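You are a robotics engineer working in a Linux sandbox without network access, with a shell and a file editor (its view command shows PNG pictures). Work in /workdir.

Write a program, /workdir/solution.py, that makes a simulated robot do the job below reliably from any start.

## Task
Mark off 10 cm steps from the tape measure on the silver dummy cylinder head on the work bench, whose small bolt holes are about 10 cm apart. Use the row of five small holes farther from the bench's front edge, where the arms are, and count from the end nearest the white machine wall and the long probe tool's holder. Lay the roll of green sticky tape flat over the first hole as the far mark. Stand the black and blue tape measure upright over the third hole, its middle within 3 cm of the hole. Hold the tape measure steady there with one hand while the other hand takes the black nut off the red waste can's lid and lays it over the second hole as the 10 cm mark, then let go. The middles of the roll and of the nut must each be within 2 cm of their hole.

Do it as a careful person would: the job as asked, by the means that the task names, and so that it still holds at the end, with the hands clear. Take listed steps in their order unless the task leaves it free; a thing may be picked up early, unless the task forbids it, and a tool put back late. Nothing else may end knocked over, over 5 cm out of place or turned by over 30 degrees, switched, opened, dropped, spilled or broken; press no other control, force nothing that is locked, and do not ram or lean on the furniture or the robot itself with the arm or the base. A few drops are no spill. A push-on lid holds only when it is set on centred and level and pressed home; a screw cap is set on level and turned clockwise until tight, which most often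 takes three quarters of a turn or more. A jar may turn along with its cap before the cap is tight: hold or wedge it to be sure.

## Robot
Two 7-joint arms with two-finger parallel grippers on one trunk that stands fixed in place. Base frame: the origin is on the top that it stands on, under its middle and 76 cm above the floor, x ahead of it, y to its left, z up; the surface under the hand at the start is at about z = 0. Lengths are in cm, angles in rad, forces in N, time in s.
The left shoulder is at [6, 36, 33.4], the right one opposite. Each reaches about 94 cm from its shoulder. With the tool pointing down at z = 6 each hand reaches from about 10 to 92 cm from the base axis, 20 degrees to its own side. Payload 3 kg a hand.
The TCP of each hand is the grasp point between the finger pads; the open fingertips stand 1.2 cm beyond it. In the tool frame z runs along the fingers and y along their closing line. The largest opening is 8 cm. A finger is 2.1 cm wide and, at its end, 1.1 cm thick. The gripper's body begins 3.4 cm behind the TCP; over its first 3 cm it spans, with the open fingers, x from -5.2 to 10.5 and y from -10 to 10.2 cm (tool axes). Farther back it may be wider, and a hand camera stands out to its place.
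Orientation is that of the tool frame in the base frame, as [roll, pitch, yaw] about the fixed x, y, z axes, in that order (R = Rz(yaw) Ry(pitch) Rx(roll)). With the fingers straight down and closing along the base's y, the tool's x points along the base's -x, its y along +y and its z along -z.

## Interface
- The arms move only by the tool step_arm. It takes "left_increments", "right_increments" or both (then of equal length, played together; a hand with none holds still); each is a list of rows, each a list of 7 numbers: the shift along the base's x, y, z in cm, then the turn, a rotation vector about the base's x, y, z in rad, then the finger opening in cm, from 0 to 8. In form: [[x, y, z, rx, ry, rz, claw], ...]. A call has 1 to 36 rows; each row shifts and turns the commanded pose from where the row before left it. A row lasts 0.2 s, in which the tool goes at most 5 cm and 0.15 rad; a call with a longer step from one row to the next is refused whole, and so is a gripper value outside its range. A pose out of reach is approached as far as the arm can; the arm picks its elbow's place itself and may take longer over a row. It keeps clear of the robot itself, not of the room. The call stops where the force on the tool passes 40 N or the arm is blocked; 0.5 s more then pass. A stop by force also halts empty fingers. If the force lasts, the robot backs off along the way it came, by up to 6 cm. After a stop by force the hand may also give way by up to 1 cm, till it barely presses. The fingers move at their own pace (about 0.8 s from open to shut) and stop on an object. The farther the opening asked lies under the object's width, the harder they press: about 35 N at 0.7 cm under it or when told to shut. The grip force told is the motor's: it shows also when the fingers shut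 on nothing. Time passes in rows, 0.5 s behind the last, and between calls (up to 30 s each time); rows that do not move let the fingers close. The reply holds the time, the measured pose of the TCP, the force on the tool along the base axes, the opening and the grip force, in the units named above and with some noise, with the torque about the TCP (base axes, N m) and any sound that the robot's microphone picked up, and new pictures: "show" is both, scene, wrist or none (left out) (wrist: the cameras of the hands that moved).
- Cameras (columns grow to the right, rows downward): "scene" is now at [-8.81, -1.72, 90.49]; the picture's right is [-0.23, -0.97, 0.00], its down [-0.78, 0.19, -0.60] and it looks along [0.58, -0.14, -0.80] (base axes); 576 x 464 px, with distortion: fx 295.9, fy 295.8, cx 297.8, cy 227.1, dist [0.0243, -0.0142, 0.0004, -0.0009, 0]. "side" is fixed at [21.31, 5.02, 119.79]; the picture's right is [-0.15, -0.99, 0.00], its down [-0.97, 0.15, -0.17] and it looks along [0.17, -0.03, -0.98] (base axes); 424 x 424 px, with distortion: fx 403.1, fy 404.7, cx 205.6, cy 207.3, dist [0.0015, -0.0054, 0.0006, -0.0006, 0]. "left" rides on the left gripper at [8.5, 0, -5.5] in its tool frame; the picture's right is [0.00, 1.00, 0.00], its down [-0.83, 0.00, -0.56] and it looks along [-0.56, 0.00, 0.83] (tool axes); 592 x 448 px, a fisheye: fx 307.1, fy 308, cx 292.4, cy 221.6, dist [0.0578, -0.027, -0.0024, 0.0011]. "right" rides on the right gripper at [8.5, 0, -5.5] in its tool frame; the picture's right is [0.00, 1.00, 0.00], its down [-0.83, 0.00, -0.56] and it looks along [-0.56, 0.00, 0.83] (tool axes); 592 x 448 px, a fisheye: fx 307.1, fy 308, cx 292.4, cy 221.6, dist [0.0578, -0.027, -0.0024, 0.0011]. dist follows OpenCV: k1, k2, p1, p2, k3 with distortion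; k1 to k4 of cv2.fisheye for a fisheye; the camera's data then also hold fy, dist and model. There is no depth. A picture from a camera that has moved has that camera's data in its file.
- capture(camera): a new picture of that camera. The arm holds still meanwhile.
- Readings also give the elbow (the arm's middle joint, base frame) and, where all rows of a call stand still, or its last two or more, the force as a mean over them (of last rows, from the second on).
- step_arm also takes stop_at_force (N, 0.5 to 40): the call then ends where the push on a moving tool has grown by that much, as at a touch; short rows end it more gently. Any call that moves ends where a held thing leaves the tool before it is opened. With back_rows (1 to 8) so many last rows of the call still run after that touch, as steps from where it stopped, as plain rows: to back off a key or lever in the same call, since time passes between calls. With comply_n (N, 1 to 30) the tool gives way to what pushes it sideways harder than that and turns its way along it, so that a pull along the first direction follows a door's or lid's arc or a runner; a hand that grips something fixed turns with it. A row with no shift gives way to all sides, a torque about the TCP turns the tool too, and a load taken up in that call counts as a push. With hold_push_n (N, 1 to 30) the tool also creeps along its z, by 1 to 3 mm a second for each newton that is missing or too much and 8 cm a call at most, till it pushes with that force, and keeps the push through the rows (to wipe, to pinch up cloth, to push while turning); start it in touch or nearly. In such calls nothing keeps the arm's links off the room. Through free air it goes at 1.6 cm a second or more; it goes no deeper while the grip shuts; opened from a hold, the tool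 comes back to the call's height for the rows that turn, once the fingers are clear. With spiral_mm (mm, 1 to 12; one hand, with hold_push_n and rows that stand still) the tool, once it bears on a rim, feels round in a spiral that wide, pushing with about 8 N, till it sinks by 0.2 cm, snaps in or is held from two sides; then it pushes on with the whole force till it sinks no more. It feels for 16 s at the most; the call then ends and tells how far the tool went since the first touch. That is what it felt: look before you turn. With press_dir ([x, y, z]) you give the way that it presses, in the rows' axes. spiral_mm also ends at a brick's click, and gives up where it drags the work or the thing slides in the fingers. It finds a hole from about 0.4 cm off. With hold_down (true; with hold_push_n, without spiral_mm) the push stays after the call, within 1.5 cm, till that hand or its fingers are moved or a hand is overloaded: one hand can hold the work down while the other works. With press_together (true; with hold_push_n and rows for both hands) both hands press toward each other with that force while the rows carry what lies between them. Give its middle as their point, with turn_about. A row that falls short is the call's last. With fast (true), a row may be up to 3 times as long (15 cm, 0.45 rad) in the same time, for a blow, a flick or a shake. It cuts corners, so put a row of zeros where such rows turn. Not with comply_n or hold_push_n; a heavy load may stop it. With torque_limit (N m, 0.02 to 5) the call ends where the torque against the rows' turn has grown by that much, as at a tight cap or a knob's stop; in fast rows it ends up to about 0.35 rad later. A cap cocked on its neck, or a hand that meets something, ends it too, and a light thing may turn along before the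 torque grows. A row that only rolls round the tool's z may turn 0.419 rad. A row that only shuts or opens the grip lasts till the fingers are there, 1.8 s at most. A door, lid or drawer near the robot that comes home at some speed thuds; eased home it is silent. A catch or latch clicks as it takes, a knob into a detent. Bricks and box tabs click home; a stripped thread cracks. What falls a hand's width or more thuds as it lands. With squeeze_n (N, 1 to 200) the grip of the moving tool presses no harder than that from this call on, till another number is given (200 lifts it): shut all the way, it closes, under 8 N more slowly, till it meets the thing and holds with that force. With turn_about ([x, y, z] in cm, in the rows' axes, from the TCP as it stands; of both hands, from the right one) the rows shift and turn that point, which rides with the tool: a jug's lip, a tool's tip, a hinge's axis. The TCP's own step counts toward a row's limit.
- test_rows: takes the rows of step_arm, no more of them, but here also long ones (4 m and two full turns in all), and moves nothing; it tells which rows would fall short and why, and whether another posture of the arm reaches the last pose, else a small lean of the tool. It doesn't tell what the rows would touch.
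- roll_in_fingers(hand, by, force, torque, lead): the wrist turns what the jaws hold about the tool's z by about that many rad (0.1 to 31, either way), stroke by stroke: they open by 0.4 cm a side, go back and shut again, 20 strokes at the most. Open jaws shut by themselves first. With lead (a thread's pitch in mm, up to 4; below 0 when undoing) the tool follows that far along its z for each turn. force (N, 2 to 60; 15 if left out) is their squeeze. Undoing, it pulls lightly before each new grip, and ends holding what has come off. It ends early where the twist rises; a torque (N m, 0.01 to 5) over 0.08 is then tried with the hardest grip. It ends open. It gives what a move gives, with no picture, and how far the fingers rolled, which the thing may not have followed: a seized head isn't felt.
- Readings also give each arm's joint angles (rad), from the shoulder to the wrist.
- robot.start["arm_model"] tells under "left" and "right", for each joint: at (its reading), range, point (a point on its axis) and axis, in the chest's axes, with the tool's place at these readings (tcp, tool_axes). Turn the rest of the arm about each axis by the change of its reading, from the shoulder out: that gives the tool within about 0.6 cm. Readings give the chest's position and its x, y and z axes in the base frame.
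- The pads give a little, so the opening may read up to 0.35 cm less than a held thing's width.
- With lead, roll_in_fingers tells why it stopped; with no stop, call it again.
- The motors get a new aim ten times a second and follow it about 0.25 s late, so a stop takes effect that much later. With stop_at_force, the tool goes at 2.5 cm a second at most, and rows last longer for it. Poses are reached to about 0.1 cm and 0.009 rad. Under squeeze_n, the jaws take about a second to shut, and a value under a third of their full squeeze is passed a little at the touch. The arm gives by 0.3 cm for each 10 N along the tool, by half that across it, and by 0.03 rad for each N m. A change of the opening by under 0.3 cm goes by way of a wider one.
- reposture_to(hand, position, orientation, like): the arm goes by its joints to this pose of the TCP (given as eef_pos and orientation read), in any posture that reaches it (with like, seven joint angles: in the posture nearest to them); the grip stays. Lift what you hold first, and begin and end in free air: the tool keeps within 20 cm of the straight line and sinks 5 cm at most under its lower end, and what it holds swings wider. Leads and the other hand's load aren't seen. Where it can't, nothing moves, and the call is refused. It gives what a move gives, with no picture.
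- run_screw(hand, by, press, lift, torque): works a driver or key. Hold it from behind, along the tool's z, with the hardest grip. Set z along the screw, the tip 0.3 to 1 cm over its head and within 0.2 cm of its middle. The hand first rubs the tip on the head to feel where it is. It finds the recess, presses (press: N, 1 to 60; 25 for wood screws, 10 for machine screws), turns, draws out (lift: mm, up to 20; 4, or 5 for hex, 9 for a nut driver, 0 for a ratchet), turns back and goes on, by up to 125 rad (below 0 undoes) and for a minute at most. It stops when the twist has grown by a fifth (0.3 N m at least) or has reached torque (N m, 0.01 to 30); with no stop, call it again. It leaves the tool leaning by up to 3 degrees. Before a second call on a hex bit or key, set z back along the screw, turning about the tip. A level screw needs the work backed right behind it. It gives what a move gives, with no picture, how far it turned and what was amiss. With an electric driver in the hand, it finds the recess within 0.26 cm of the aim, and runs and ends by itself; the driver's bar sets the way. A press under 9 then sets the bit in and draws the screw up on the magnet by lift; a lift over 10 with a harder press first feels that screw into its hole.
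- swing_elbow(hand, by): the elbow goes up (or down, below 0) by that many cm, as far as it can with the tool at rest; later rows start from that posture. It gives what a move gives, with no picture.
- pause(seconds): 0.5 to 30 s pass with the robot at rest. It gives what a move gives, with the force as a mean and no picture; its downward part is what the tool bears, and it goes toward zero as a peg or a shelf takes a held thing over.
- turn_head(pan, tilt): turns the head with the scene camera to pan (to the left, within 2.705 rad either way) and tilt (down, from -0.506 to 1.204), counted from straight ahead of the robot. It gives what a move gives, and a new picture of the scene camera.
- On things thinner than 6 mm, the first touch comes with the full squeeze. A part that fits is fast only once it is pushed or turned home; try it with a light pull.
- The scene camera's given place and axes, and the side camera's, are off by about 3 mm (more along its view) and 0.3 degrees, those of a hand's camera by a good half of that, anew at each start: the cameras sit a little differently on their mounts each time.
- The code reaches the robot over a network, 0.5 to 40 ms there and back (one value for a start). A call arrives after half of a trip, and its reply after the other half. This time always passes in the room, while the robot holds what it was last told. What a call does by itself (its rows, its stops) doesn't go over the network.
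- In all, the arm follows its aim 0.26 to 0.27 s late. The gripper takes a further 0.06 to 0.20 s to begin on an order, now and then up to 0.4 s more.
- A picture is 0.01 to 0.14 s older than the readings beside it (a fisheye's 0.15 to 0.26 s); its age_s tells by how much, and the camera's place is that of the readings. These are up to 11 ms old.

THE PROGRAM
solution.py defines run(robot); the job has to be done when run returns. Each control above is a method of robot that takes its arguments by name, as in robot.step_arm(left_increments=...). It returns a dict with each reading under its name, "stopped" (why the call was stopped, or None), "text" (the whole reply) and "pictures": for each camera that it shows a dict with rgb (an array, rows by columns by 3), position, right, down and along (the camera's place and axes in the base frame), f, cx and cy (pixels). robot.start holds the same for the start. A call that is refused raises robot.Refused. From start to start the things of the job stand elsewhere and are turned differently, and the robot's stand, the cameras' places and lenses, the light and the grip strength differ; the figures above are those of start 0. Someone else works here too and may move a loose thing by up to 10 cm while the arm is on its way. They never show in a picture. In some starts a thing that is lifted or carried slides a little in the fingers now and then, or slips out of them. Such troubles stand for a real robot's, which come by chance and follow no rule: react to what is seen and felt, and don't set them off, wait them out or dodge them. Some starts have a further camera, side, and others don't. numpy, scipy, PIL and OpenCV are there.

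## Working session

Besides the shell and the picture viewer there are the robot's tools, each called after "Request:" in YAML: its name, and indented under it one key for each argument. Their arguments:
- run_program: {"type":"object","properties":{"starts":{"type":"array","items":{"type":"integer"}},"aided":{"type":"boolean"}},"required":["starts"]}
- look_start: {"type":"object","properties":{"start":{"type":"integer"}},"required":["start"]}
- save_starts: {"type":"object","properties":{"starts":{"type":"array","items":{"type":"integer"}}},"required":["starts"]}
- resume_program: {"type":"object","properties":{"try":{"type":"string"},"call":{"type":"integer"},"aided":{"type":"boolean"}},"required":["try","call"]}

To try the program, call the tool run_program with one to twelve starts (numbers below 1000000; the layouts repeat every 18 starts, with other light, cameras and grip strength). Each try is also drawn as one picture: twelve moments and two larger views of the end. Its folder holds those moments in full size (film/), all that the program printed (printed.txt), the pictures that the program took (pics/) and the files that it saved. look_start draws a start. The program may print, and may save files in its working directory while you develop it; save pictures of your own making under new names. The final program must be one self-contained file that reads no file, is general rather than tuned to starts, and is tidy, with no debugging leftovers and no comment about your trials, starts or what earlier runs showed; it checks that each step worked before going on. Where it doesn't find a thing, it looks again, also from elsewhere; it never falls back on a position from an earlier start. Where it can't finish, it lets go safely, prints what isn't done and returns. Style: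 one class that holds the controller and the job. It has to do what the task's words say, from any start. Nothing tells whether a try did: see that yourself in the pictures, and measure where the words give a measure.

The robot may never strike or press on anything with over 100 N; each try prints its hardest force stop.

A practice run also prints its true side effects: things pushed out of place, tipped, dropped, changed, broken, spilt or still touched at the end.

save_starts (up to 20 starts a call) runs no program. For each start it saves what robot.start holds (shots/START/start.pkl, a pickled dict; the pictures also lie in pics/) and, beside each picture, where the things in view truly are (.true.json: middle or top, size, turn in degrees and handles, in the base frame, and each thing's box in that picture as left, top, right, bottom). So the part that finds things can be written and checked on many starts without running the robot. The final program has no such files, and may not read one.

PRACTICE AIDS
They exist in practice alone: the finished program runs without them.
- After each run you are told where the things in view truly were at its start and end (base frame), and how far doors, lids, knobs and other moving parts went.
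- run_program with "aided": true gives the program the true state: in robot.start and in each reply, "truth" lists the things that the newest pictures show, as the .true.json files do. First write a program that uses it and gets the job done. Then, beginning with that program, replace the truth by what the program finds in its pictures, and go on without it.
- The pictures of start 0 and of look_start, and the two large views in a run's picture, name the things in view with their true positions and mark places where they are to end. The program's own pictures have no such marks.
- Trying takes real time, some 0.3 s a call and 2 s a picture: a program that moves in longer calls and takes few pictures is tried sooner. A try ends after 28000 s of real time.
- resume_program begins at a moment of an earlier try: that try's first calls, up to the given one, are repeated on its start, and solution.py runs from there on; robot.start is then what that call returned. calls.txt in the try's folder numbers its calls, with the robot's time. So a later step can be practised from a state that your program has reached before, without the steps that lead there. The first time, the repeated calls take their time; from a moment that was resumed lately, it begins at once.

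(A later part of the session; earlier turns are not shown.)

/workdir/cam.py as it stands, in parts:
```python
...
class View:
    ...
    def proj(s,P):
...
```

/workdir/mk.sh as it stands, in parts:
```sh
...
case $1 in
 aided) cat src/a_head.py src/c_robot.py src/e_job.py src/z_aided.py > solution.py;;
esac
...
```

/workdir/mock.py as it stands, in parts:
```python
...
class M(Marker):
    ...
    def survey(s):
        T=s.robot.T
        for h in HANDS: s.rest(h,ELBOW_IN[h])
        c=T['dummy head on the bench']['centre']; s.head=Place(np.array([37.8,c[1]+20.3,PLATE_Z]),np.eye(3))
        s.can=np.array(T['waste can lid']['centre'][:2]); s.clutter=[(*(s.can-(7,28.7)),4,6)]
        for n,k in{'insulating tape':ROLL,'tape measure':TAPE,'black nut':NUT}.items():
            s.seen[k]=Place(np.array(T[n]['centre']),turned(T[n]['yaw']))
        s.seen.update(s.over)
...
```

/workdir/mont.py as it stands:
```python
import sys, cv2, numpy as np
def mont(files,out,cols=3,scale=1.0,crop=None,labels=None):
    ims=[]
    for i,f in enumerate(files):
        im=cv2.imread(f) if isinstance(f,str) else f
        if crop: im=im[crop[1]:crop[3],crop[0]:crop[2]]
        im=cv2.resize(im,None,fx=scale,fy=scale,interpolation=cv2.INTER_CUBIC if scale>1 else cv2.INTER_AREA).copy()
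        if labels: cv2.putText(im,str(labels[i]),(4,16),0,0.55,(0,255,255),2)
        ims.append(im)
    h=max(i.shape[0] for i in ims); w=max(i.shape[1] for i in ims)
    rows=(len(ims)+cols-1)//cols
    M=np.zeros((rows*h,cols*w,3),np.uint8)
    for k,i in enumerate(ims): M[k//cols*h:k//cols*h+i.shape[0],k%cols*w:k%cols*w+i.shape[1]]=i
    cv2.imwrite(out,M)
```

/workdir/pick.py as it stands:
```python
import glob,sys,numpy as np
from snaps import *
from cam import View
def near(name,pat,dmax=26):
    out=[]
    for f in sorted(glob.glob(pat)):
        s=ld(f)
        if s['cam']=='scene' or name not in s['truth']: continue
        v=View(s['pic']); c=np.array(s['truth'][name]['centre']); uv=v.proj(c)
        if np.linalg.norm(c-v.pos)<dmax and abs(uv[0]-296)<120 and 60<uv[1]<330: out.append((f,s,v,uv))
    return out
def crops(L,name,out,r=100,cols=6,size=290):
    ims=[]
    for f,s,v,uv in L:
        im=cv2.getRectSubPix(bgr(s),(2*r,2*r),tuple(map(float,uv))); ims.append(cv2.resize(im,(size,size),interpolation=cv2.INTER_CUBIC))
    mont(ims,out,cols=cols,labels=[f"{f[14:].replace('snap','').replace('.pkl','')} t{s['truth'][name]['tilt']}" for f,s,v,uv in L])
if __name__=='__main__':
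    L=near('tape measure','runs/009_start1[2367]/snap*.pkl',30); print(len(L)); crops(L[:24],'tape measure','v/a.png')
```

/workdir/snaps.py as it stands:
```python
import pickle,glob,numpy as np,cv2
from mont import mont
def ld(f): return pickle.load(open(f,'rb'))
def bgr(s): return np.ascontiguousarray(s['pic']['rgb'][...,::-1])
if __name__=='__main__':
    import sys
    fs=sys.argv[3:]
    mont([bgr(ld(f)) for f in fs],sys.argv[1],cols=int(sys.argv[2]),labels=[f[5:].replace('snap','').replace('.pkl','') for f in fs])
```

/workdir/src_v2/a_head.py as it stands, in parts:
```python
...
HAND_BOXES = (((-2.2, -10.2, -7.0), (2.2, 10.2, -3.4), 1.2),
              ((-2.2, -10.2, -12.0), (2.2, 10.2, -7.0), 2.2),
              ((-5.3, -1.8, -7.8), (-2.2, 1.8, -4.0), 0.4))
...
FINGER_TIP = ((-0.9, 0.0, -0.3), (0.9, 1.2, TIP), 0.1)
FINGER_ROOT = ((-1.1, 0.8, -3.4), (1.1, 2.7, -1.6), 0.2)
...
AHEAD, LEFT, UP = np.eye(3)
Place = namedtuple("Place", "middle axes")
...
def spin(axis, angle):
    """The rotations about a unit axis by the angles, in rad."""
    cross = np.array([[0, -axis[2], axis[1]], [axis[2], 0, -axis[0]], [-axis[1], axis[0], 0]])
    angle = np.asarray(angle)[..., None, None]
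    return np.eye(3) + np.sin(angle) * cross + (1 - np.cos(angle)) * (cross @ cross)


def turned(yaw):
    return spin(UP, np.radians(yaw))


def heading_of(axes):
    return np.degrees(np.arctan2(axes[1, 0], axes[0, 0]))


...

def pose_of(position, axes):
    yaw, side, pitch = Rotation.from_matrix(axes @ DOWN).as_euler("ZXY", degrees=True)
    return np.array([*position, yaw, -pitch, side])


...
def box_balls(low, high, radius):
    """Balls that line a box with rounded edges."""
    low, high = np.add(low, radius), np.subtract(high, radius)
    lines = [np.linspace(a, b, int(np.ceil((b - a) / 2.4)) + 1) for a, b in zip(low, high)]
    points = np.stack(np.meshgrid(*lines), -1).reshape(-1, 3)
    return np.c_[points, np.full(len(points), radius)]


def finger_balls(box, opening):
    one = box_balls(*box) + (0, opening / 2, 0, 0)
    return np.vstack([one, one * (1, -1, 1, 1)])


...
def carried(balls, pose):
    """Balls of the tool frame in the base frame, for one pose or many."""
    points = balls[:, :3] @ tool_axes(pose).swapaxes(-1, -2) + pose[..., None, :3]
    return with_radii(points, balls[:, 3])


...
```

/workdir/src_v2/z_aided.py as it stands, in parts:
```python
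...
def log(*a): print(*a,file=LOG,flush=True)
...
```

View /workdir/v/a.png

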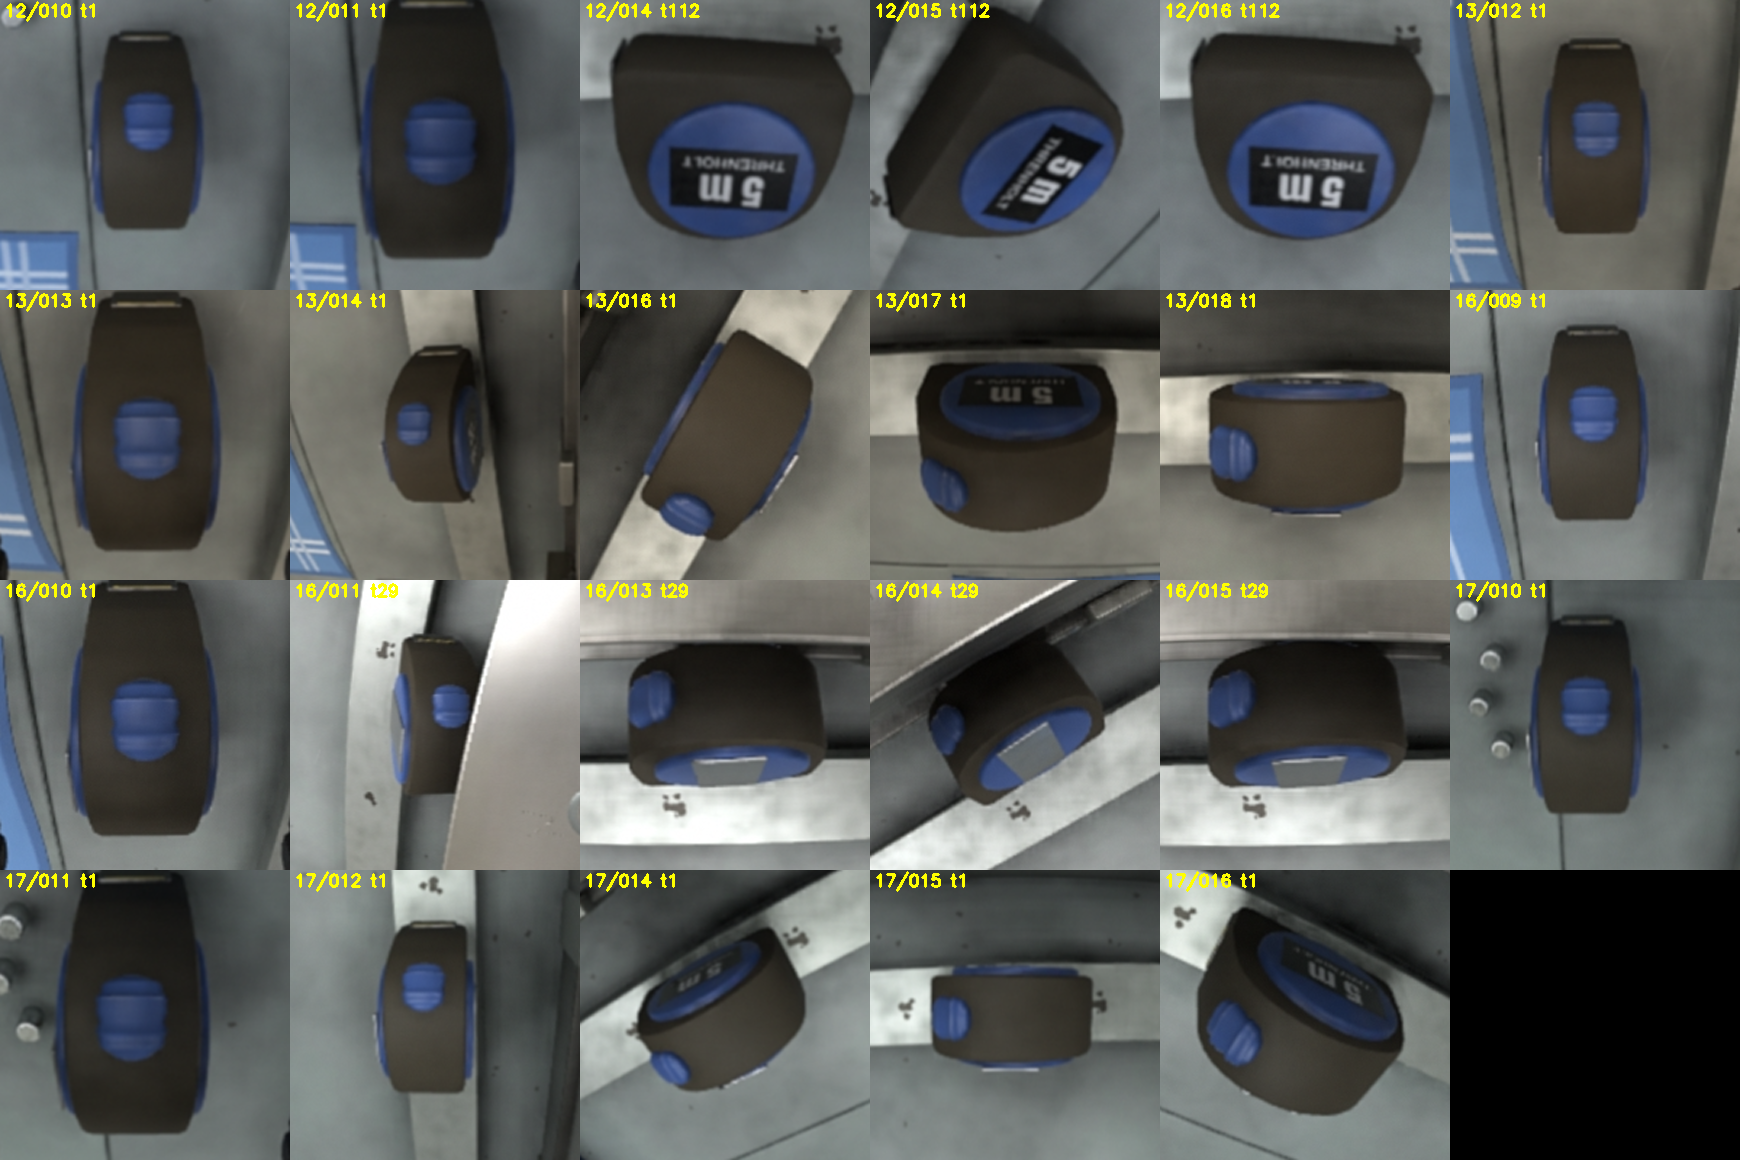

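```bash
cd /workdir && sed -n 30,41p runs/009_start11/log.txt | cut -c1-220; cat > t16.py <<'E'
from pick import *
from scipy.spatial.transform import Rotation as R
ims=[]
def plane(f,axes,off,u=0,w=2):
    s=ld(f); v=View(s['pic']); c=np.array(s['truth']['tape measure']['centre'])
    a=np.arange(-4.5,4.5,0.02); X,Z=np.meshgrid(a,-a)
    P=c+X[...,None]*axes[:,u]+Z[...,None]*axes[:,w]+off*axes[:,3-u-w]
    uv=v.proj(P).astype(np.float32); im=cv2.remap(bgr(s),uv[...,0],uv[...,1],cv2.INTER_CUBIC)
    im=(255*(im/255)**0.6).astype(np.uint8)
    for k in range(-4,5): im[int((4.5-k)/.02),::4]=(0,255,255); im[::4,int((4.5+k)/.02)]=(0,255,255)
    ims.append(im)
A=R.from_euler('ZX',[-94,-112],degrees=True).as_matrix(); print(A.round(2))
for n in(13,14,15): plane(f'runs/009_start12/snap{n:03d}.pkl',A,-1.4)
A=R.from_euler('ZX',[-90,0],degrees=True).as_matrix()
plane('runs/009_start17/snap015.pkl',A,0,0,1); plane('runs/009_start17/snap015.pkl',A,2.8,0,1); plane('runs/009_start17/snap016.pkl',A,-1.4)
A=R.from_euler('ZX',[-95,-105],degrees=True).as_matrix()
mont(ims,'v/a.png',cols=3)
L=near('insulating tape','runs/009_start1[01]/snap00*.pkl',30)[-14:]+near('black nut','runs/009_start1[013457]/snap*.pkl',30)[:]
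ims=[]
for f,s,v,uv in L:
    n='insulating tape' if len(ims)<12 else 'black nut'; 
    if n not in s['truth']: continue
    c=np.array(s['truth'][n]['centre']); uv=v.proj(c); r=int((4.5 if n[0]=='i' else 2.5)*307/np.linalg.norm(c-v.pos))
    im=cv2.resize(cv2.getRectSubPix(bgr(s),(2*r,2*r),tuple(map(float,uv))),(190,190),interpolation=cv2.INTER_CUBIC); cv2.putText(im,f[14:].replace('snap','')[:-4],(2,14),0,.45,(0,255,255),1); ims.append(im)
mont(ims[:54],'v/b.png',cols=9)
E
python3 t16.py
```

```text
 choose right tape measure [56.5, -37.6, 4.8, 90.0, 0.0, 0.0] [[53.0, -13.0, 14.0, 0.0, 0.0, 0.0], [54.0, -21.0, 14.0, 30.0, 0.0, 0.0], [55.0, -29.0, 14.0, 60.0, 0.0, 0.0], [56.0, -38.0, 14.0, 90.0, 0.0, 0.0]]
  t80.5 right [51.77, -4.42, 14.02, -29.77, -0.17, 0.02] w6.99 g0.0 F[0.2, -0.3, -0.2] M[0.03, -0.01, -0.02] q [-0.1, 0.4, 0.7, 2.2, -0.4, 0.7, 1.4]  []
  t89.2 right [56.6, -37.53, 13.78, 89.87, -0.11, 0.21] w6.99 g0.2 F[-0.1, 0.5, -0.1] M[0.02, -0.01, 0.01] q [-1.1, 0.4, 1.0, 2.3, -0.6, 0.7, -1.2]  []
  t90.1 right [56.6, -37.53, 13.78, 89.87, -0.0, 0.21] w6.99 g0.1 F[0.8, 0.1, -0.2] M[0.0, 0.0, 0.02] q [-1.1, 0.4, 1.0, 2.3, -0.6, 0.7, -1.2]  []
  t92.5 right [56.59, -37.59, 8.82, 89.87, -0.0, 0.21] w6.99 g0.0 F[-0.2, -0.5, -0.3] M[0.02, -0.01, 0.0] q [-1.0, 0.5, 0.9, 2.3, -0.7, 0.6, -1.1]  []
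  t93.5 right [56.59, -37.59, 8.83, 89.87, -0.0, 0.21] w6.99 g0.2 F[-0.8, 0.2, -0.7] M[0.01, 0.0, 0.03] q [-1.0, 0.5, 0.9, 2.3, -0.7, 0.6, -1.1]  []
  t97.4 right [56.59, -37.56, 4.72, 89.87, -0.0, 0.21] w6.99 g0.0 F[0.4, 0.1, -0.5] M[0.03, 0.01, 0.05] q [-0.9, 0.6, 0.7, 2.3, -0.9, 0.5, -1.0]  []
  t99.0 right [56.59, -37.57, 4.72, 89.87, -0.0, 0.21] w3.2 g30.1 F[0.3, 0.1, -0.4] M[0.01, -0.04, 0.04] q [-0.9, 0.6, 0.7, 2.3, -0.9, 0.5, -1.0]  []
  t100.9 right [56.58, -37.61, 7.19, 89.87, -0.11, 0.21] w3.17 g30.1 F[0.3, 0.2, -3.5] M[-0.01, 0.0, -0.01] q [-0.9, 0.6, 0.8, 2.3, -0.8, 0.6, -1.1]  []
  t102.8 right [56.6, -37.65, 7.21, 89.87, -0.11, 0.21] w7.96 g0.1 F[-0.4, 0.4, -0.2] M[-0.01, 0.01, 0.01] q [-0.9, 0.6, 0.8, 2.3, -0.8, 0.6, -1.1]  []
  t113.6 right [41.05, -34.01, 41.84, -0.0, -9.97, 0.15] w7.96 g0.0 F[-0.4, 0.6, 0.0] M[-0.01, -0.02, 0.05] q [-0.9, -0.8, 0.7, 2.3, 0.4, 1.6, -0.4]  []
   truth 14 right tape measure ([56.4, -37.7, 3.3], -92.0, 1) [7.2, 3.2, 6.7] [0.0, 6.7] t 113.6
[[-0.07 -0.37  0.92]
 [-1.    0.03 -0.06]
 [-0.   -0.93 -0.37]]
```

View /workdir/v/a.png

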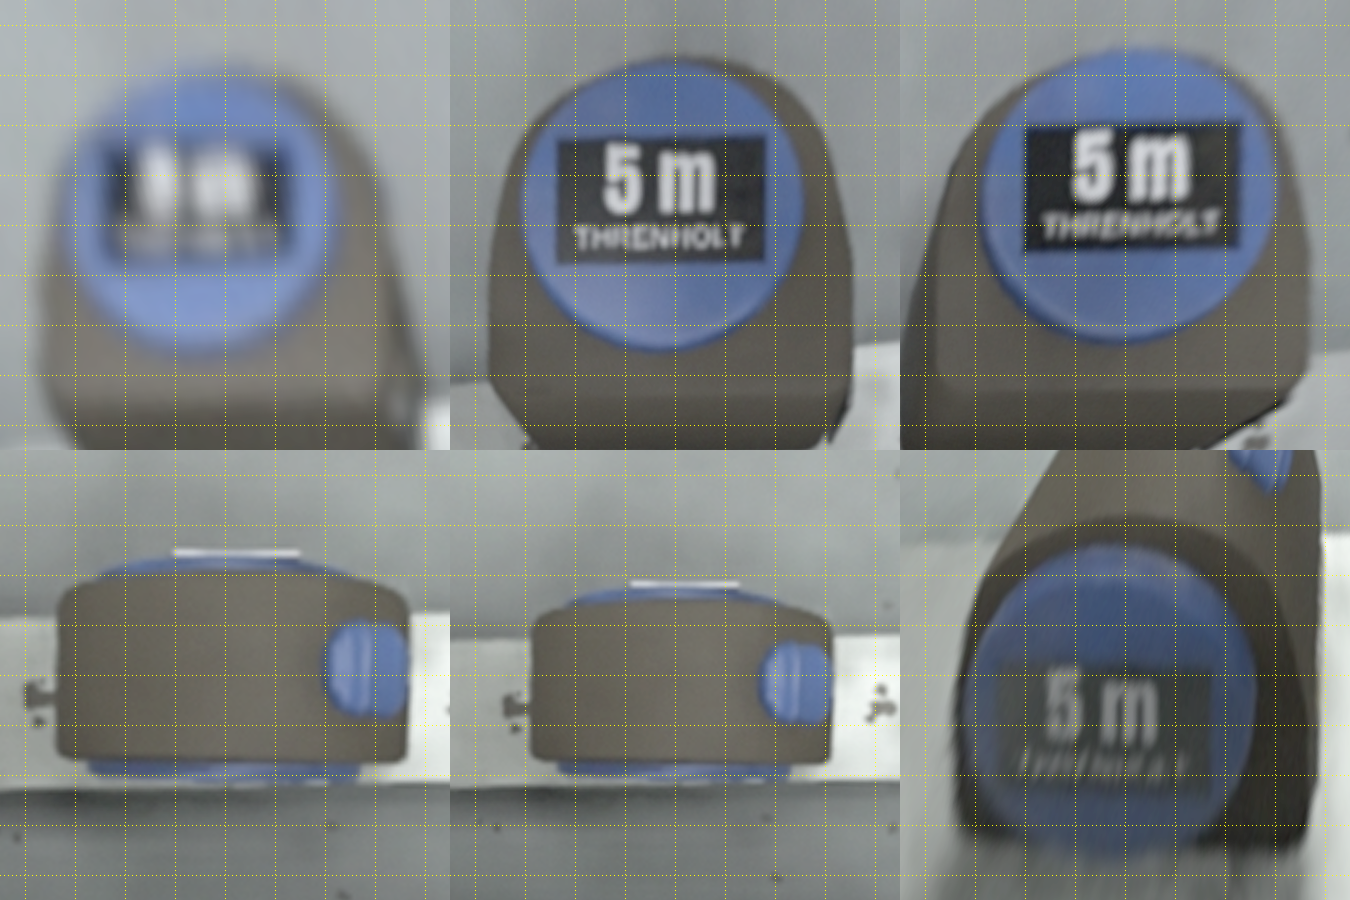

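View /workdir/v/b.png

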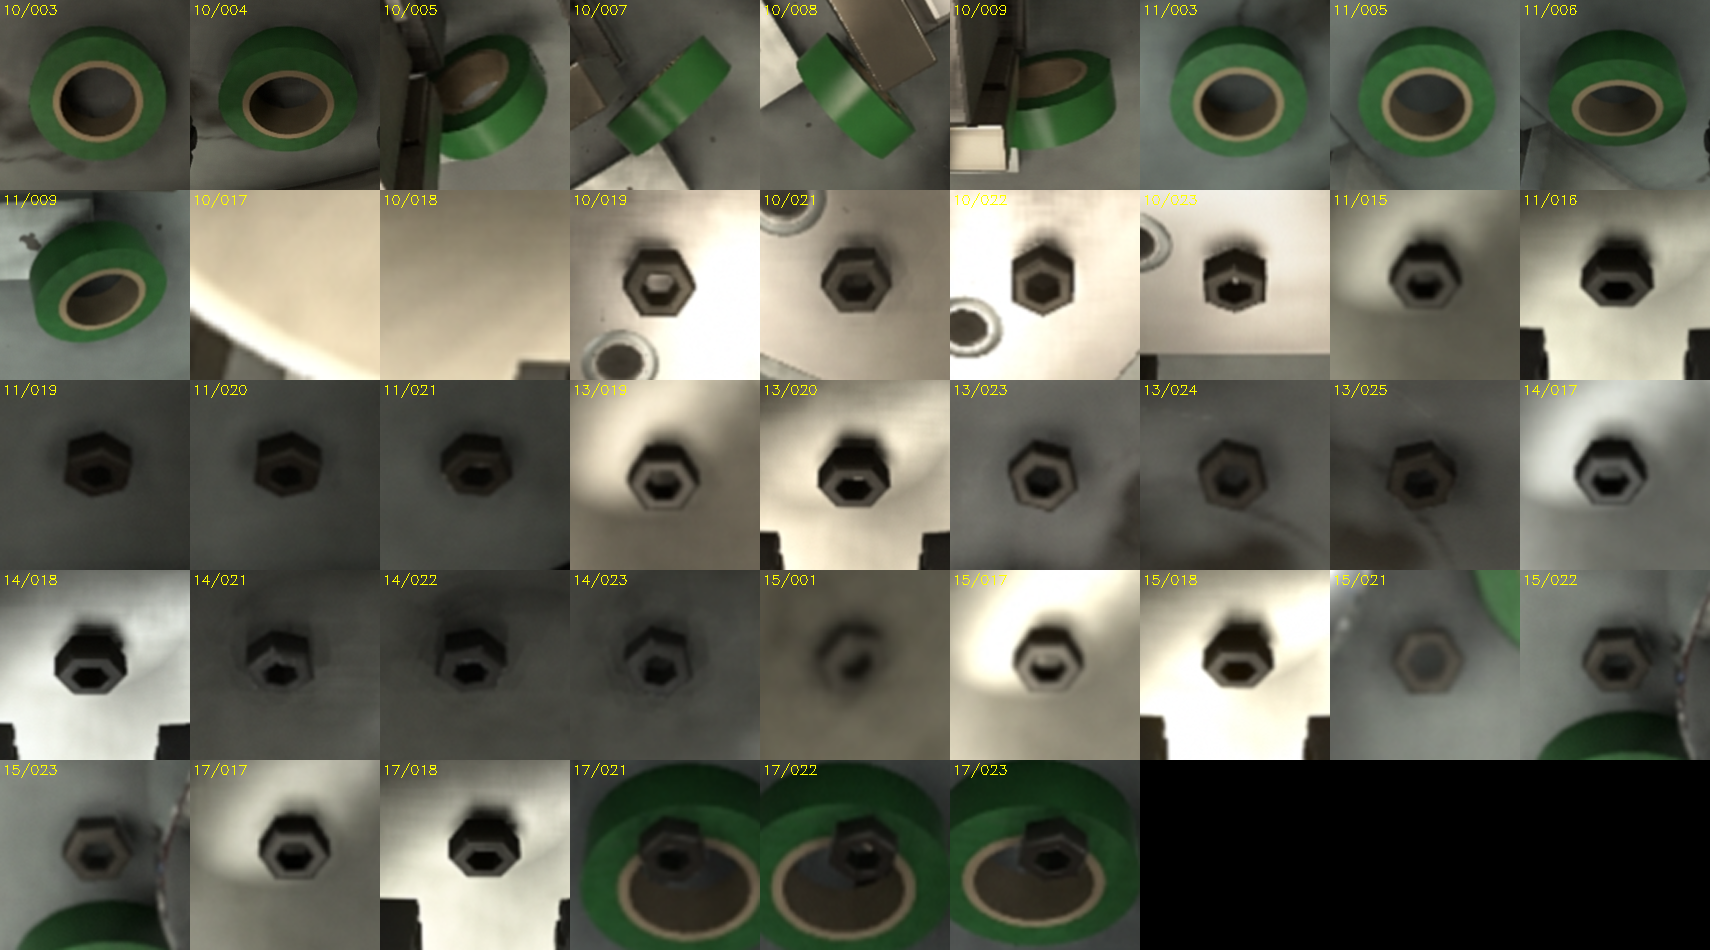

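```bash
cd /workdir && cat > src/b_look.py <<'E'


def ring(radius, count, middle=(0.0, 0.0), first=0.0):
    angles = np.radians(first) + np.arange(count) * 2 * np.pi / count
    return middle + radius * np.c_[np.cos(angles), np.sin(angles)]


def edge_table(points, first, second, lengths, colour, gains):
    """Points on edges between two faces, with the contrast in one colour that each should show.

    The gains tell how much more of the colour lies on the first face's side where only that face,
    only the second, or both are seen. A painted line counts less as its face turns away.
    """
    lengths = lengths / np.linalg.norm(np.cross(first, second), axis=-1)
    rest = np.broadcast_to([colour, gains[1] != 0, 0, *gains], (len(points), 6))
    return np.c_[points, *np.broadcast_arrays(first, second), np.broadcast_to(lengths, len(points)), rest]


def loop(corners, height, colour, gains, pieces=1):
    """The edges round a level face that looks away from the thing's middle."""
    steps = np.roll(corners, -1, 0) - corners
    lengths = np.linalg.norm(steps, axis=1)
    sides = np.c_[steps[:, ::-1] * (1, -1), 0 * lengths] / lengths[:, None]
    return np.vstack([edge_table(np.c_[corners + share * steps, height + 0 * lengths],
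                                 np.copysign(1, height) * UP, sides, lengths / pieces, colour, gains)
                      for share in (np.arange(pieces) + 0.5) / pieces])


def painted(corners, heights, colour, gain=1.0, pieces=1):
    return np.vstack([loop(corners, height, colour, (gain, 0, gain), pieces) for height in heights])


def prism(corners, half, colour, gains=(1, -1, 0), pieces=1, uprights=2):
    """The edges of an upright prism."""
    sides = loop(corners, half, colour, gains)[:, 6:9]
    return np.vstack([loop(corners, height, colour, gains, pieces) for height in (half, -half)] + [
        edge_table(np.c_[corners, np.full(len(corners), (2 * share - 1) * half)],
                   np.roll(sides, 1, 0), sides, 2 * half / uprights, colour, (1, -1, 0))
        for share in (np.arange(uprights) + 0.5) / uprights])


def placed(edges, axes, middle=(0.0, 0.0, 0.0)):
    return np.c_[edges[:, :3] @ axes.T + middle, edges[:, 3:6] @ axes.T, edges[:, 6:9] @ axes.T, edges[:, 9:]]


def colour_maps(rgb):
    """How dark, green, blue and red each pixel is, in steps of about one plain contrast."""
    red, green, blue = np.log(cv2.GaussianBlur(rgb.astype(np.float32), (0, 0), 0.7) + 8).transpose(2, 0, 1)
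    return np.array([-(red + green) / 0.7,
                     np.clip((green - np.maximum(red, blue) - 0.08) / 0.15, 0, 2),
                     np.clip((blue - np.maximum(red, green) - 0.05) / 0.18, 0, 2),
                     np.clip((red - np.maximum(green, blue) - 0.15) / 0.2, 0, 2)])


def pixels(view, points):
    """Column and row of points given in a fisheye camera's own axes."""
    x, y, z = np.moveaxis(points, -1, 0)
    radius = np.hypot(x, y) + 1e-6
    angle = np.arctan2(radius, z)
    scale = angle * np.polyval([*view.distortion[::-1], 1], np.minimum(angle, 1.4) ** 2) / radius
    return view.focal[0] * scale * x + view.centre[0], view.focal[1] * scale * y + view.centre[1]


def match(view, edges, middles, axes, slack):
    """For each place, how well the picture shows the edges there, from -1 to 1."""
    points, first, second = edges[:, :3], edges[:, 3:6], edges[:, 6:9]
    lengths, colours, solid, gains = edges[:, 9], edges[:, 10], edges[:, 11], edges[:, 12:]
    rays = (view.position - middles)[:, None] @ axes - points
    distances = np.linalg.norm(rays, axis=-1)
    faces, others = (np.einsum("pek,ek->pe", rays, normals) / distances for normals in (first, second))
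    across = faces[..., None] * second - others[..., None] * first
    size = np.linalg.norm(across, axis=-1) + 1e-6
    weights = gains[np.arange(len(edges)), (faces > 0) + 2 * (others > 0)] * lengths * size
    weights *= np.clip(3 * faces + 4 * solid, 0, 1)
    across *= (np.maximum(slack, 1.4 * distances / view.focal[0]) / size)[..., None]
    _, height, width = view.maps.shape
    shades = []
    for probes in (points - across, points + across):
        columns, rows = pixels(view, (probes @ axes.swapaxes(1, 2) + (middles - view.position)[:, None])
                               @ view.axes)
        rows = np.clip(rows, 0, height - 2) + colours * height
        shades.append(cv2.remap(view.maps.reshape(-1, width), columns.astype(np.float32),
                                rows.astype(np.float32), cv2.INTER_LINEAR, borderValue=np.nan))
    contrast = np.nan_to_num(np.tanh(shades[0] - shades[1]))
    return (weights * contrast).sum(1) / abs(weights).sum(1)


def climb(merit, spread, rounds, count):
    """Finds the change that has the most merit, by narrowing a cloud of random changes."""
    random, mean, shape = np.random.default_rng(0), np.zeros(len(spread)), np.diag(np.square(spread))
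    for step in range(rounds):
        changes = random.multivariate_normal(mean, shape, count, method="eigh")
        changes[0] = mean
        best = changes[np.argsort(-merit(changes, step / (rounds - 1)))[:count // 6]]
        shape = 0.35 * shape + 0.65 * (best - mean).T @ (best - mean) / len(best)
        mean = best.mean(0)
    return mean


def fit(view, edges, place, slack, freedom):
    """Shifts and turns a place till it matches the picture best. Returns its match and the place."""
    def changed(changes):
        return place.middle + changes[..., :3], Rotation.from_rotvec(changes[..., 3:]).as_matrix() @ place.axes

    change = climb(lambda changes, late: match(view, edges, *changed(changes), slack * max(1 - 1.4 * late, 0.15)),
                   np.multiply(freedom, (slack, slack, slack, 0.25, 0.25, 0.25)), 14, 90)
    return match(view, edges, *changed(change[None]), 0.25 * slack)[0], Place(*changed(change))
E
cat > t17.py <<'E'
import glob,time,sys
exec(open('src/a_head.py').read()); exec(open('src/b_look.py').read())
from snaps import ld,bgr
from mont import mont
np.set_printoptions(precision=2,suppress=True,linewidth=170)
View=namedtuple('View','position axes focal centre distortion maps')
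DARK,GREEN,BLUE,RED=range(4)
SHELL=np.vstack([box_balls(*b) for b in HAND_BOXES])
def view_of(s):
    p=s['pic']; v=View(np.array(p['position']),np.array([p['right'],p['down'],p['along']]).T,(p['f'],p['fy']),(p['cx'],p['cy']),p['dist'],colour_maps(p['rgb']))
    hidden=np.ones(v.maps.shape[1:],np.uint8); hidden[2:375,2:-2]=0
    h=s['cam']; balls=np.vstack([finger_balls(b,s['opening'][h]) for b in(FINGER_TIP,FINGER_ROOT)])
    for side in(-1,1):
        pts=carried(balls[side*balls[:,1]>0],s['aim'][h])[:,:3]
        hull=cv2.convexHull(np.column_stack(pixels(v,(pts-v.position)@v.axes)).astype(np.int32))
        cv2.drawContours(hidden,[hull],0,1,-1); cv2.drawContours(hidden,[hull],0,1,30)
    v.maps[:,hidden>0]=np.nan
    return v
def draw(s,v,edges,place,im=None):
    im=bgr(s) if im is None else im
    rays=(v.position-place.middle)@place.axes-edges[:,:3]
    g=edges[:,12:][np.arange(len(edges)),((rays*edges[:,3:6]).sum(1)>0)+2*((rays*edges[:,6:9]).sum(1)>0)]
    c,r=pixels(v,(edges[:,:3]@place.axes.T+place.middle-v.position)@v.axes)
    return c[g!=0],r[g!=0]
def crop(s,v,edges,place,rad,label,size=220):
    c0,r0=pixels(v,(place.middle-v.position)@v.axes); r=max(8,int(rad*307/np.linalg.norm(place.middle-v.position)))
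    im=bgr(s).copy(); im[np.isnan(v.maps[0])]//=3
    im=cv2.resize(cv2.getRectSubPix(im,(2*r,2*r),(float(c0),float(r0))),(size,size),interpolation=cv2.INTER_CUBIC); im=(255*(im/255)**.7).astype(np.uint8)
    for c,rr in zip(*draw(s,v,edges,place)): cv2.circle(im,(int(round((c-c0)*size/2/r+size/2-.5)),int(round((rr-r0)*size/2/r+size/2-.5))),1,(0,0,255),-1)
    for k,l in enumerate(label.split('\n')): cv2.putText(im,l,(2,13+14*k),0,.42,(0,255,255),1)
    return im
def tape_model(cx=-.1,cz=-.05,R=3.35,front=3.5,back=-3.5,base=-3.3,th=1.4,dx=-.1,dz=0,dr=2.75,dh=1.5,ba=45,br=3.5,bs=.9,kz=-1.5):
    arc=ring(R,24,(cx,cz))[1:12]
    outline=np.vstack([[(front,base),(front,kz)],arc,[(back,kz),(back,base),(back/2,base-.02),(0,base-.03),(front/2,base-.02)]])
    body=np.vstack([prism(outline,th,DARK),painted(ring(dr,20,(dx,dz)),(dh,-dh),BLUE)])
    return np.vstack([placed(body,spin(AHEAD,np.pi/2)),placed(painted(ring(bs,8),[br],BLUE,2),spin(LEFT,np.radians(ba)))])
def roll_model(R=3.1,h=.95,core=1.85): return np.vstack([prism(ring(R,24),h,GREEN),painted(ring(core,16),(h,-h),GREEN,-1)])
def nut_model(R=.92,h=.4,hole=.48,g=(0.6,-1,-.6)): return np.vstack([prism(ring(R,6,first=30),h,DARK,g,2),painted(ring(hole,6,first=30),(h,-h),DARK,1,1)])
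E
cat > t18.py <<'E'
exec(open('t17.py').read())
from pick import near
name,model,slack,rad={'t':('tape measure',tape_model(),.8,5.5),'r':('insulating tape',roll_model(),.6,4.5),'n':('black nut',nut_model(),.3,1.8)}[sys.argv[1]]
L=[l for l in near(name,'runs/00[79]_start*/snap*.pkl',30) if not l[1]['held'].get(l[1]['cam'])][::int(sys.argv[2])][:40]; ims=[]
for f,s,_,_ in L:
    v=view_of(s); t=s['truth'][name]; t0=time.time()
    best=max((fit(v,model,Place(np.array(t['centre']),turned(t['yaw'])@spin(AHEAD,np.radians(k*t['tilt']))),slack,[1,1,1,1,1,1] if name[0]!='b' else [1,1,1,0,0,1]) for k in((1,-1) if t['tilt']>5 else (1,))),key=lambda x:x[0])
    sc,p=best; d=(p.middle-t['centre']); tilt=np.degrees(np.arccos(p.axes[2,2]))
    ims.append(crop(s,v,model,p,rad,f"{f[14:].replace('snap','')[:-4]} s{sc:.2f} t{tilt:.0f}/{t['tilt']} y{(heading_of(p.axes)-t['yaw']+90)%180-90:.0f}\n{d}"))
print(time.time()-t0,len(model)); mont(ims,'v/a.png',cols=8)
E
export OMP_NUM_THREADS=1; python3 t18.py t 1
```

```text
0.08514213562011719 120
```

View /workdir/v/a.png

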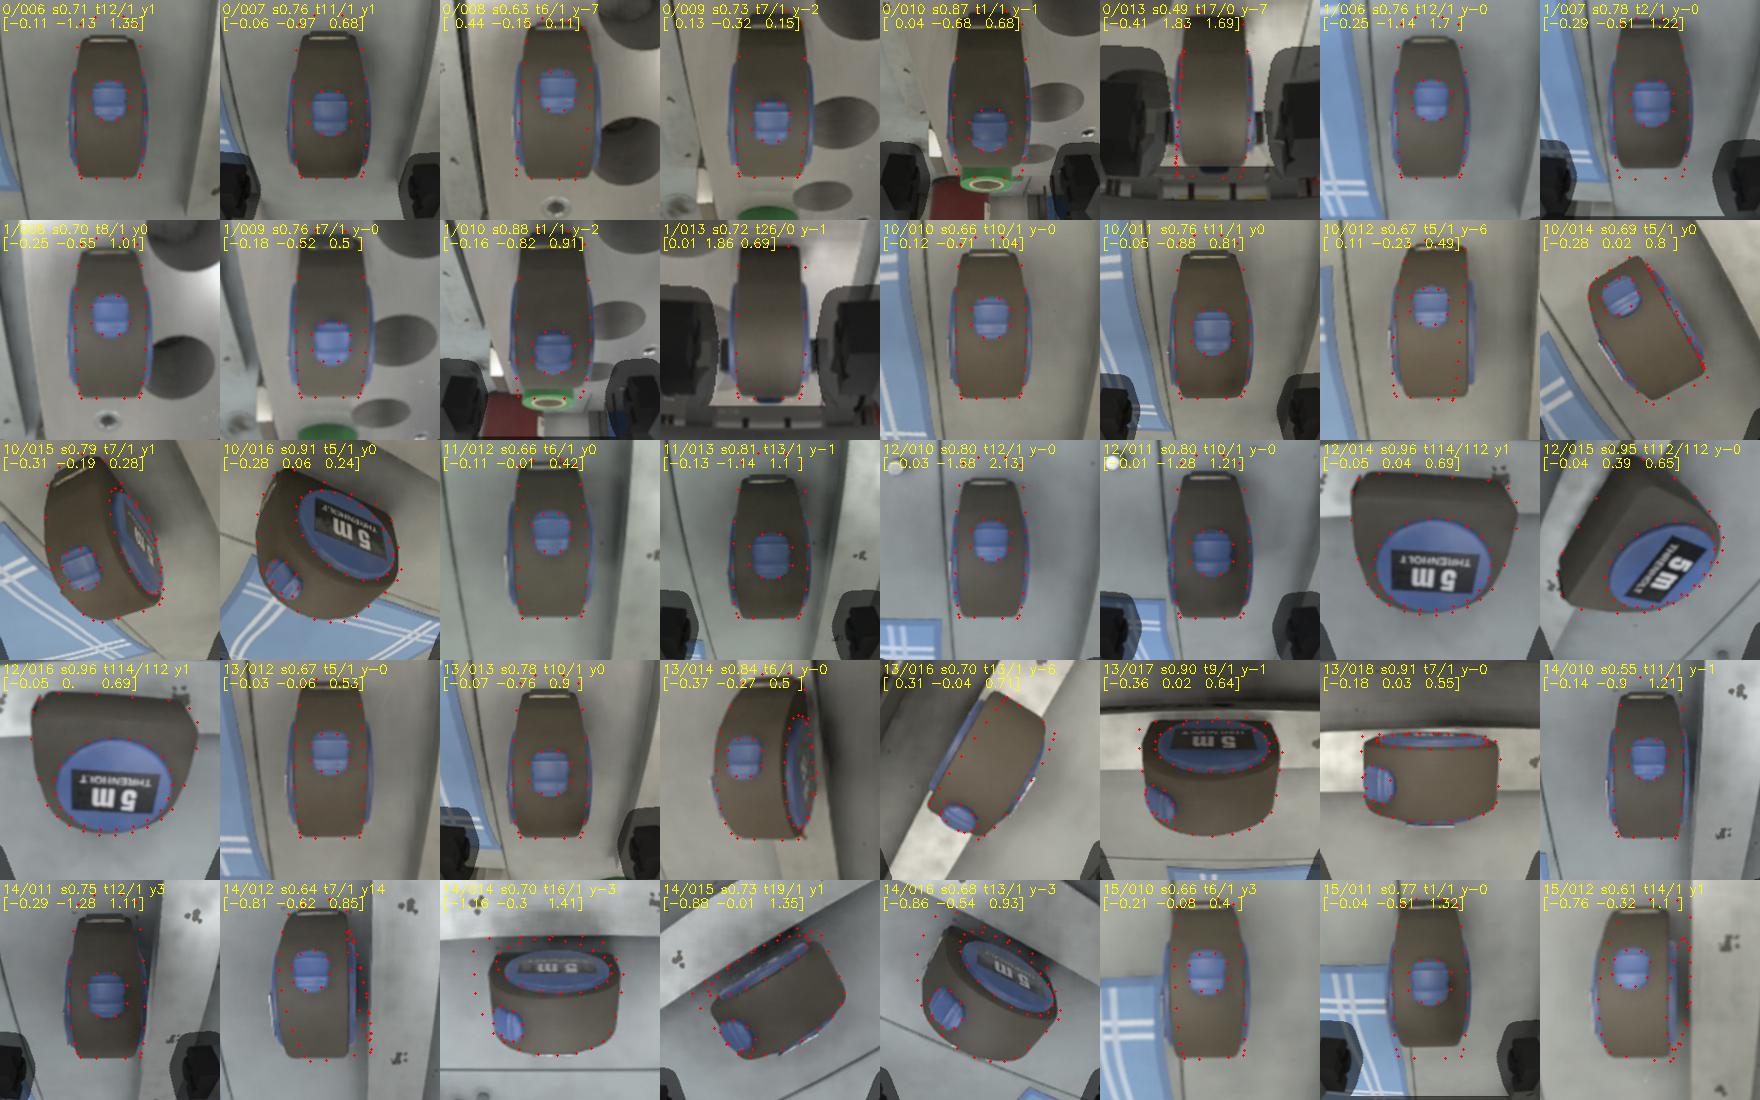

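```bash
cd /workdir && cat > t19.py <<'E'
exec(open('t17.py').read())
import inspect
from pick import near
name,mk,slack={'t':('tape measure',tape_model,.8),'r':('insulating tape',roll_model,.6),'n':('black nut',nut_model,.3)}[sys.argv[1]]
L=[l for l in near(name,'runs/00[789]_start*/snap*.pkl',30) if not l[1]['held'].get(l[1]['cam']) and not (name[0]=='t' and l[1]['held'])]
V=[]
for f,s,_,_ in L:
    t=s['truth'][name]
    if name[0]!='t' and 5<t['tilt']<175: continue
    v=view_of(s); V.append([v,None,t])
V=V[::max(1,len(V)//70)]; print(len(V))
par={k:p.default for k,p in inspect.signature(mk).parameters.items() if k!='g'}; keys=list(par); x=np.array([par[k] for k in keys],float)
scale=np.array([15. if k=='ba' else 1 for k in keys])*slack*.3
model=mk()
for e in V:
    t=e[2]; e[1]=max((Place(np.array(t['centre']),turned(t['yaw'])@spin(AHEAD,np.radians(k*t['tilt']*(t['tilt']>5)))) for k in(1,-1)),key=lambda p:match(e[0],model,p.middle[None],p.axes[None],.5)[0])
for it in range(3):
    P=[]
    for v,p,t in V:
        ray=p.middle-v.position; ray/=np.linalg.norm(ray); B=np.linalg.svd(ray[None])[2][1:]
        c=climb(lambda c,l:match(v,model,p.middle+c@B,np.tile(p.axes,(len(c),1,1)),.15)-.1*(c**2).sum(1),[.2,.2],5,30); P.append(p.middle+c@B)
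    def merit(C,l):
        out=[]
        for c in C:
            m=mk(*(x+c)); out.append(np.mean([match(v,m,q[None],p.axes[None],.06)[0] for (v,p,t),q in zip(V,P)]))
        merit.best=max(out); return np.array(out)
    x=x+climb(merit,scale/(it+1),8,60); model=mk(*x); print(dict(zip(keys,x.round(2).tolist())),merit.best,flush=True)
E
export OMP_NUM_THREADS=1; python3 t19.py t > m1.txt & (python3 t19.py r; python3 t19.py n) > m2.txt; wait; cat m1.txt m2.txt
cat > t20.py <<'E'
exec(open('t17.py').read())
from pick import near
L=near('tape measure','runs/009_start*/snap*.pkl',30); L=[L[i] for i in(0,2,9,13,17,22,25,27,33,36)]
ims=[]
for f,s,v,uv in L:
    l=np.log(cv2.GaussianBlur(s['pic']['rgb'].astype(np.float32),(0,0),.9)+8); l-=np.median(l.reshape(-1,3),0); r,g,b=l.transpose(2,0,1)
    col=[cv2.getRectSubPix(bgr(s),(220,220),tuple(map(float,uv)))]
    for m in(-(r+g)/.7*.3,(r-g)/.3,(r-b)/.5,(abs(r-b)+r-g)/.5):
        col.append(cv2.cvtColor(np.clip(cv2.getRectSubPix(m,(220,220),tuple(map(float,uv)))*127+128,0,255).astype(np.uint8),cv2.COLOR_GRAY2BGR))
    ims.append(np.vstack(col))
mont(ims,'v/a.png',cols=10,scale=.8)
E
python3 t20.py
```

```text
85
{'cx': -0.0, 'cz': -0.23, 'R': 3.51, 'front': 3.55, 'back': -3.53, 'base': -3.18, 'th': 1.57, 'dx': -0.15, 'dz': 0.06, 'dr': 2.95, 'dh': 1.64, 'ba': 43.13, 'br': 3.55, 'bs': 0.88, 'kz': -1.5} 0.42129643396614574
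{'cx': 0.01, 'cz': -0.29, 'R': 3.58, 'front': 3.48, 'back': -3.47, 'base': -3.4, 'th': 1.67, 'dx': -0.23, 'dz': 0.21, 'dr': 2.91, 'dh': 1.63, 'ba': 40.17, 'br': 3.65, 'bs': 0.9, 'kz': -1.54} 0.4943559215518672
{'cx': 0.04, 'cz': -0.23, 'R': 3.54, 'front': 3.44, 'back': -3.49, 'base': -3.51, 'th': 1.58, 'dx': -0.18, 'dz': 0.24, 'dr': 2.91, 'dh': 1.7, 'ba': 39.54, 'br': 3.63, 'bs': 0.93, 'kz': -1.55} 0.529335962256886
86
{'R': 3.11, 'h': 0.88, 'core': 2.13} 0.7268683259486894
{'R': 3.12, 'h': 0.89, 'core': 2.12} 0.8224449441664652
{'R': 3.11, 'h': 0.89, 'core': 2.12} 0.825470718144462
68
{'R': 0.9, 'h': 0.37, 'hole': 0.45} 0.8223044227259845
{'R': 0.89, 'h': 0.38, 'hole': 0.45} 0.8169265403572953
{'R': 0.89, 'h': 0.38, 'hole': 0.45} 0.8161495472841439
```

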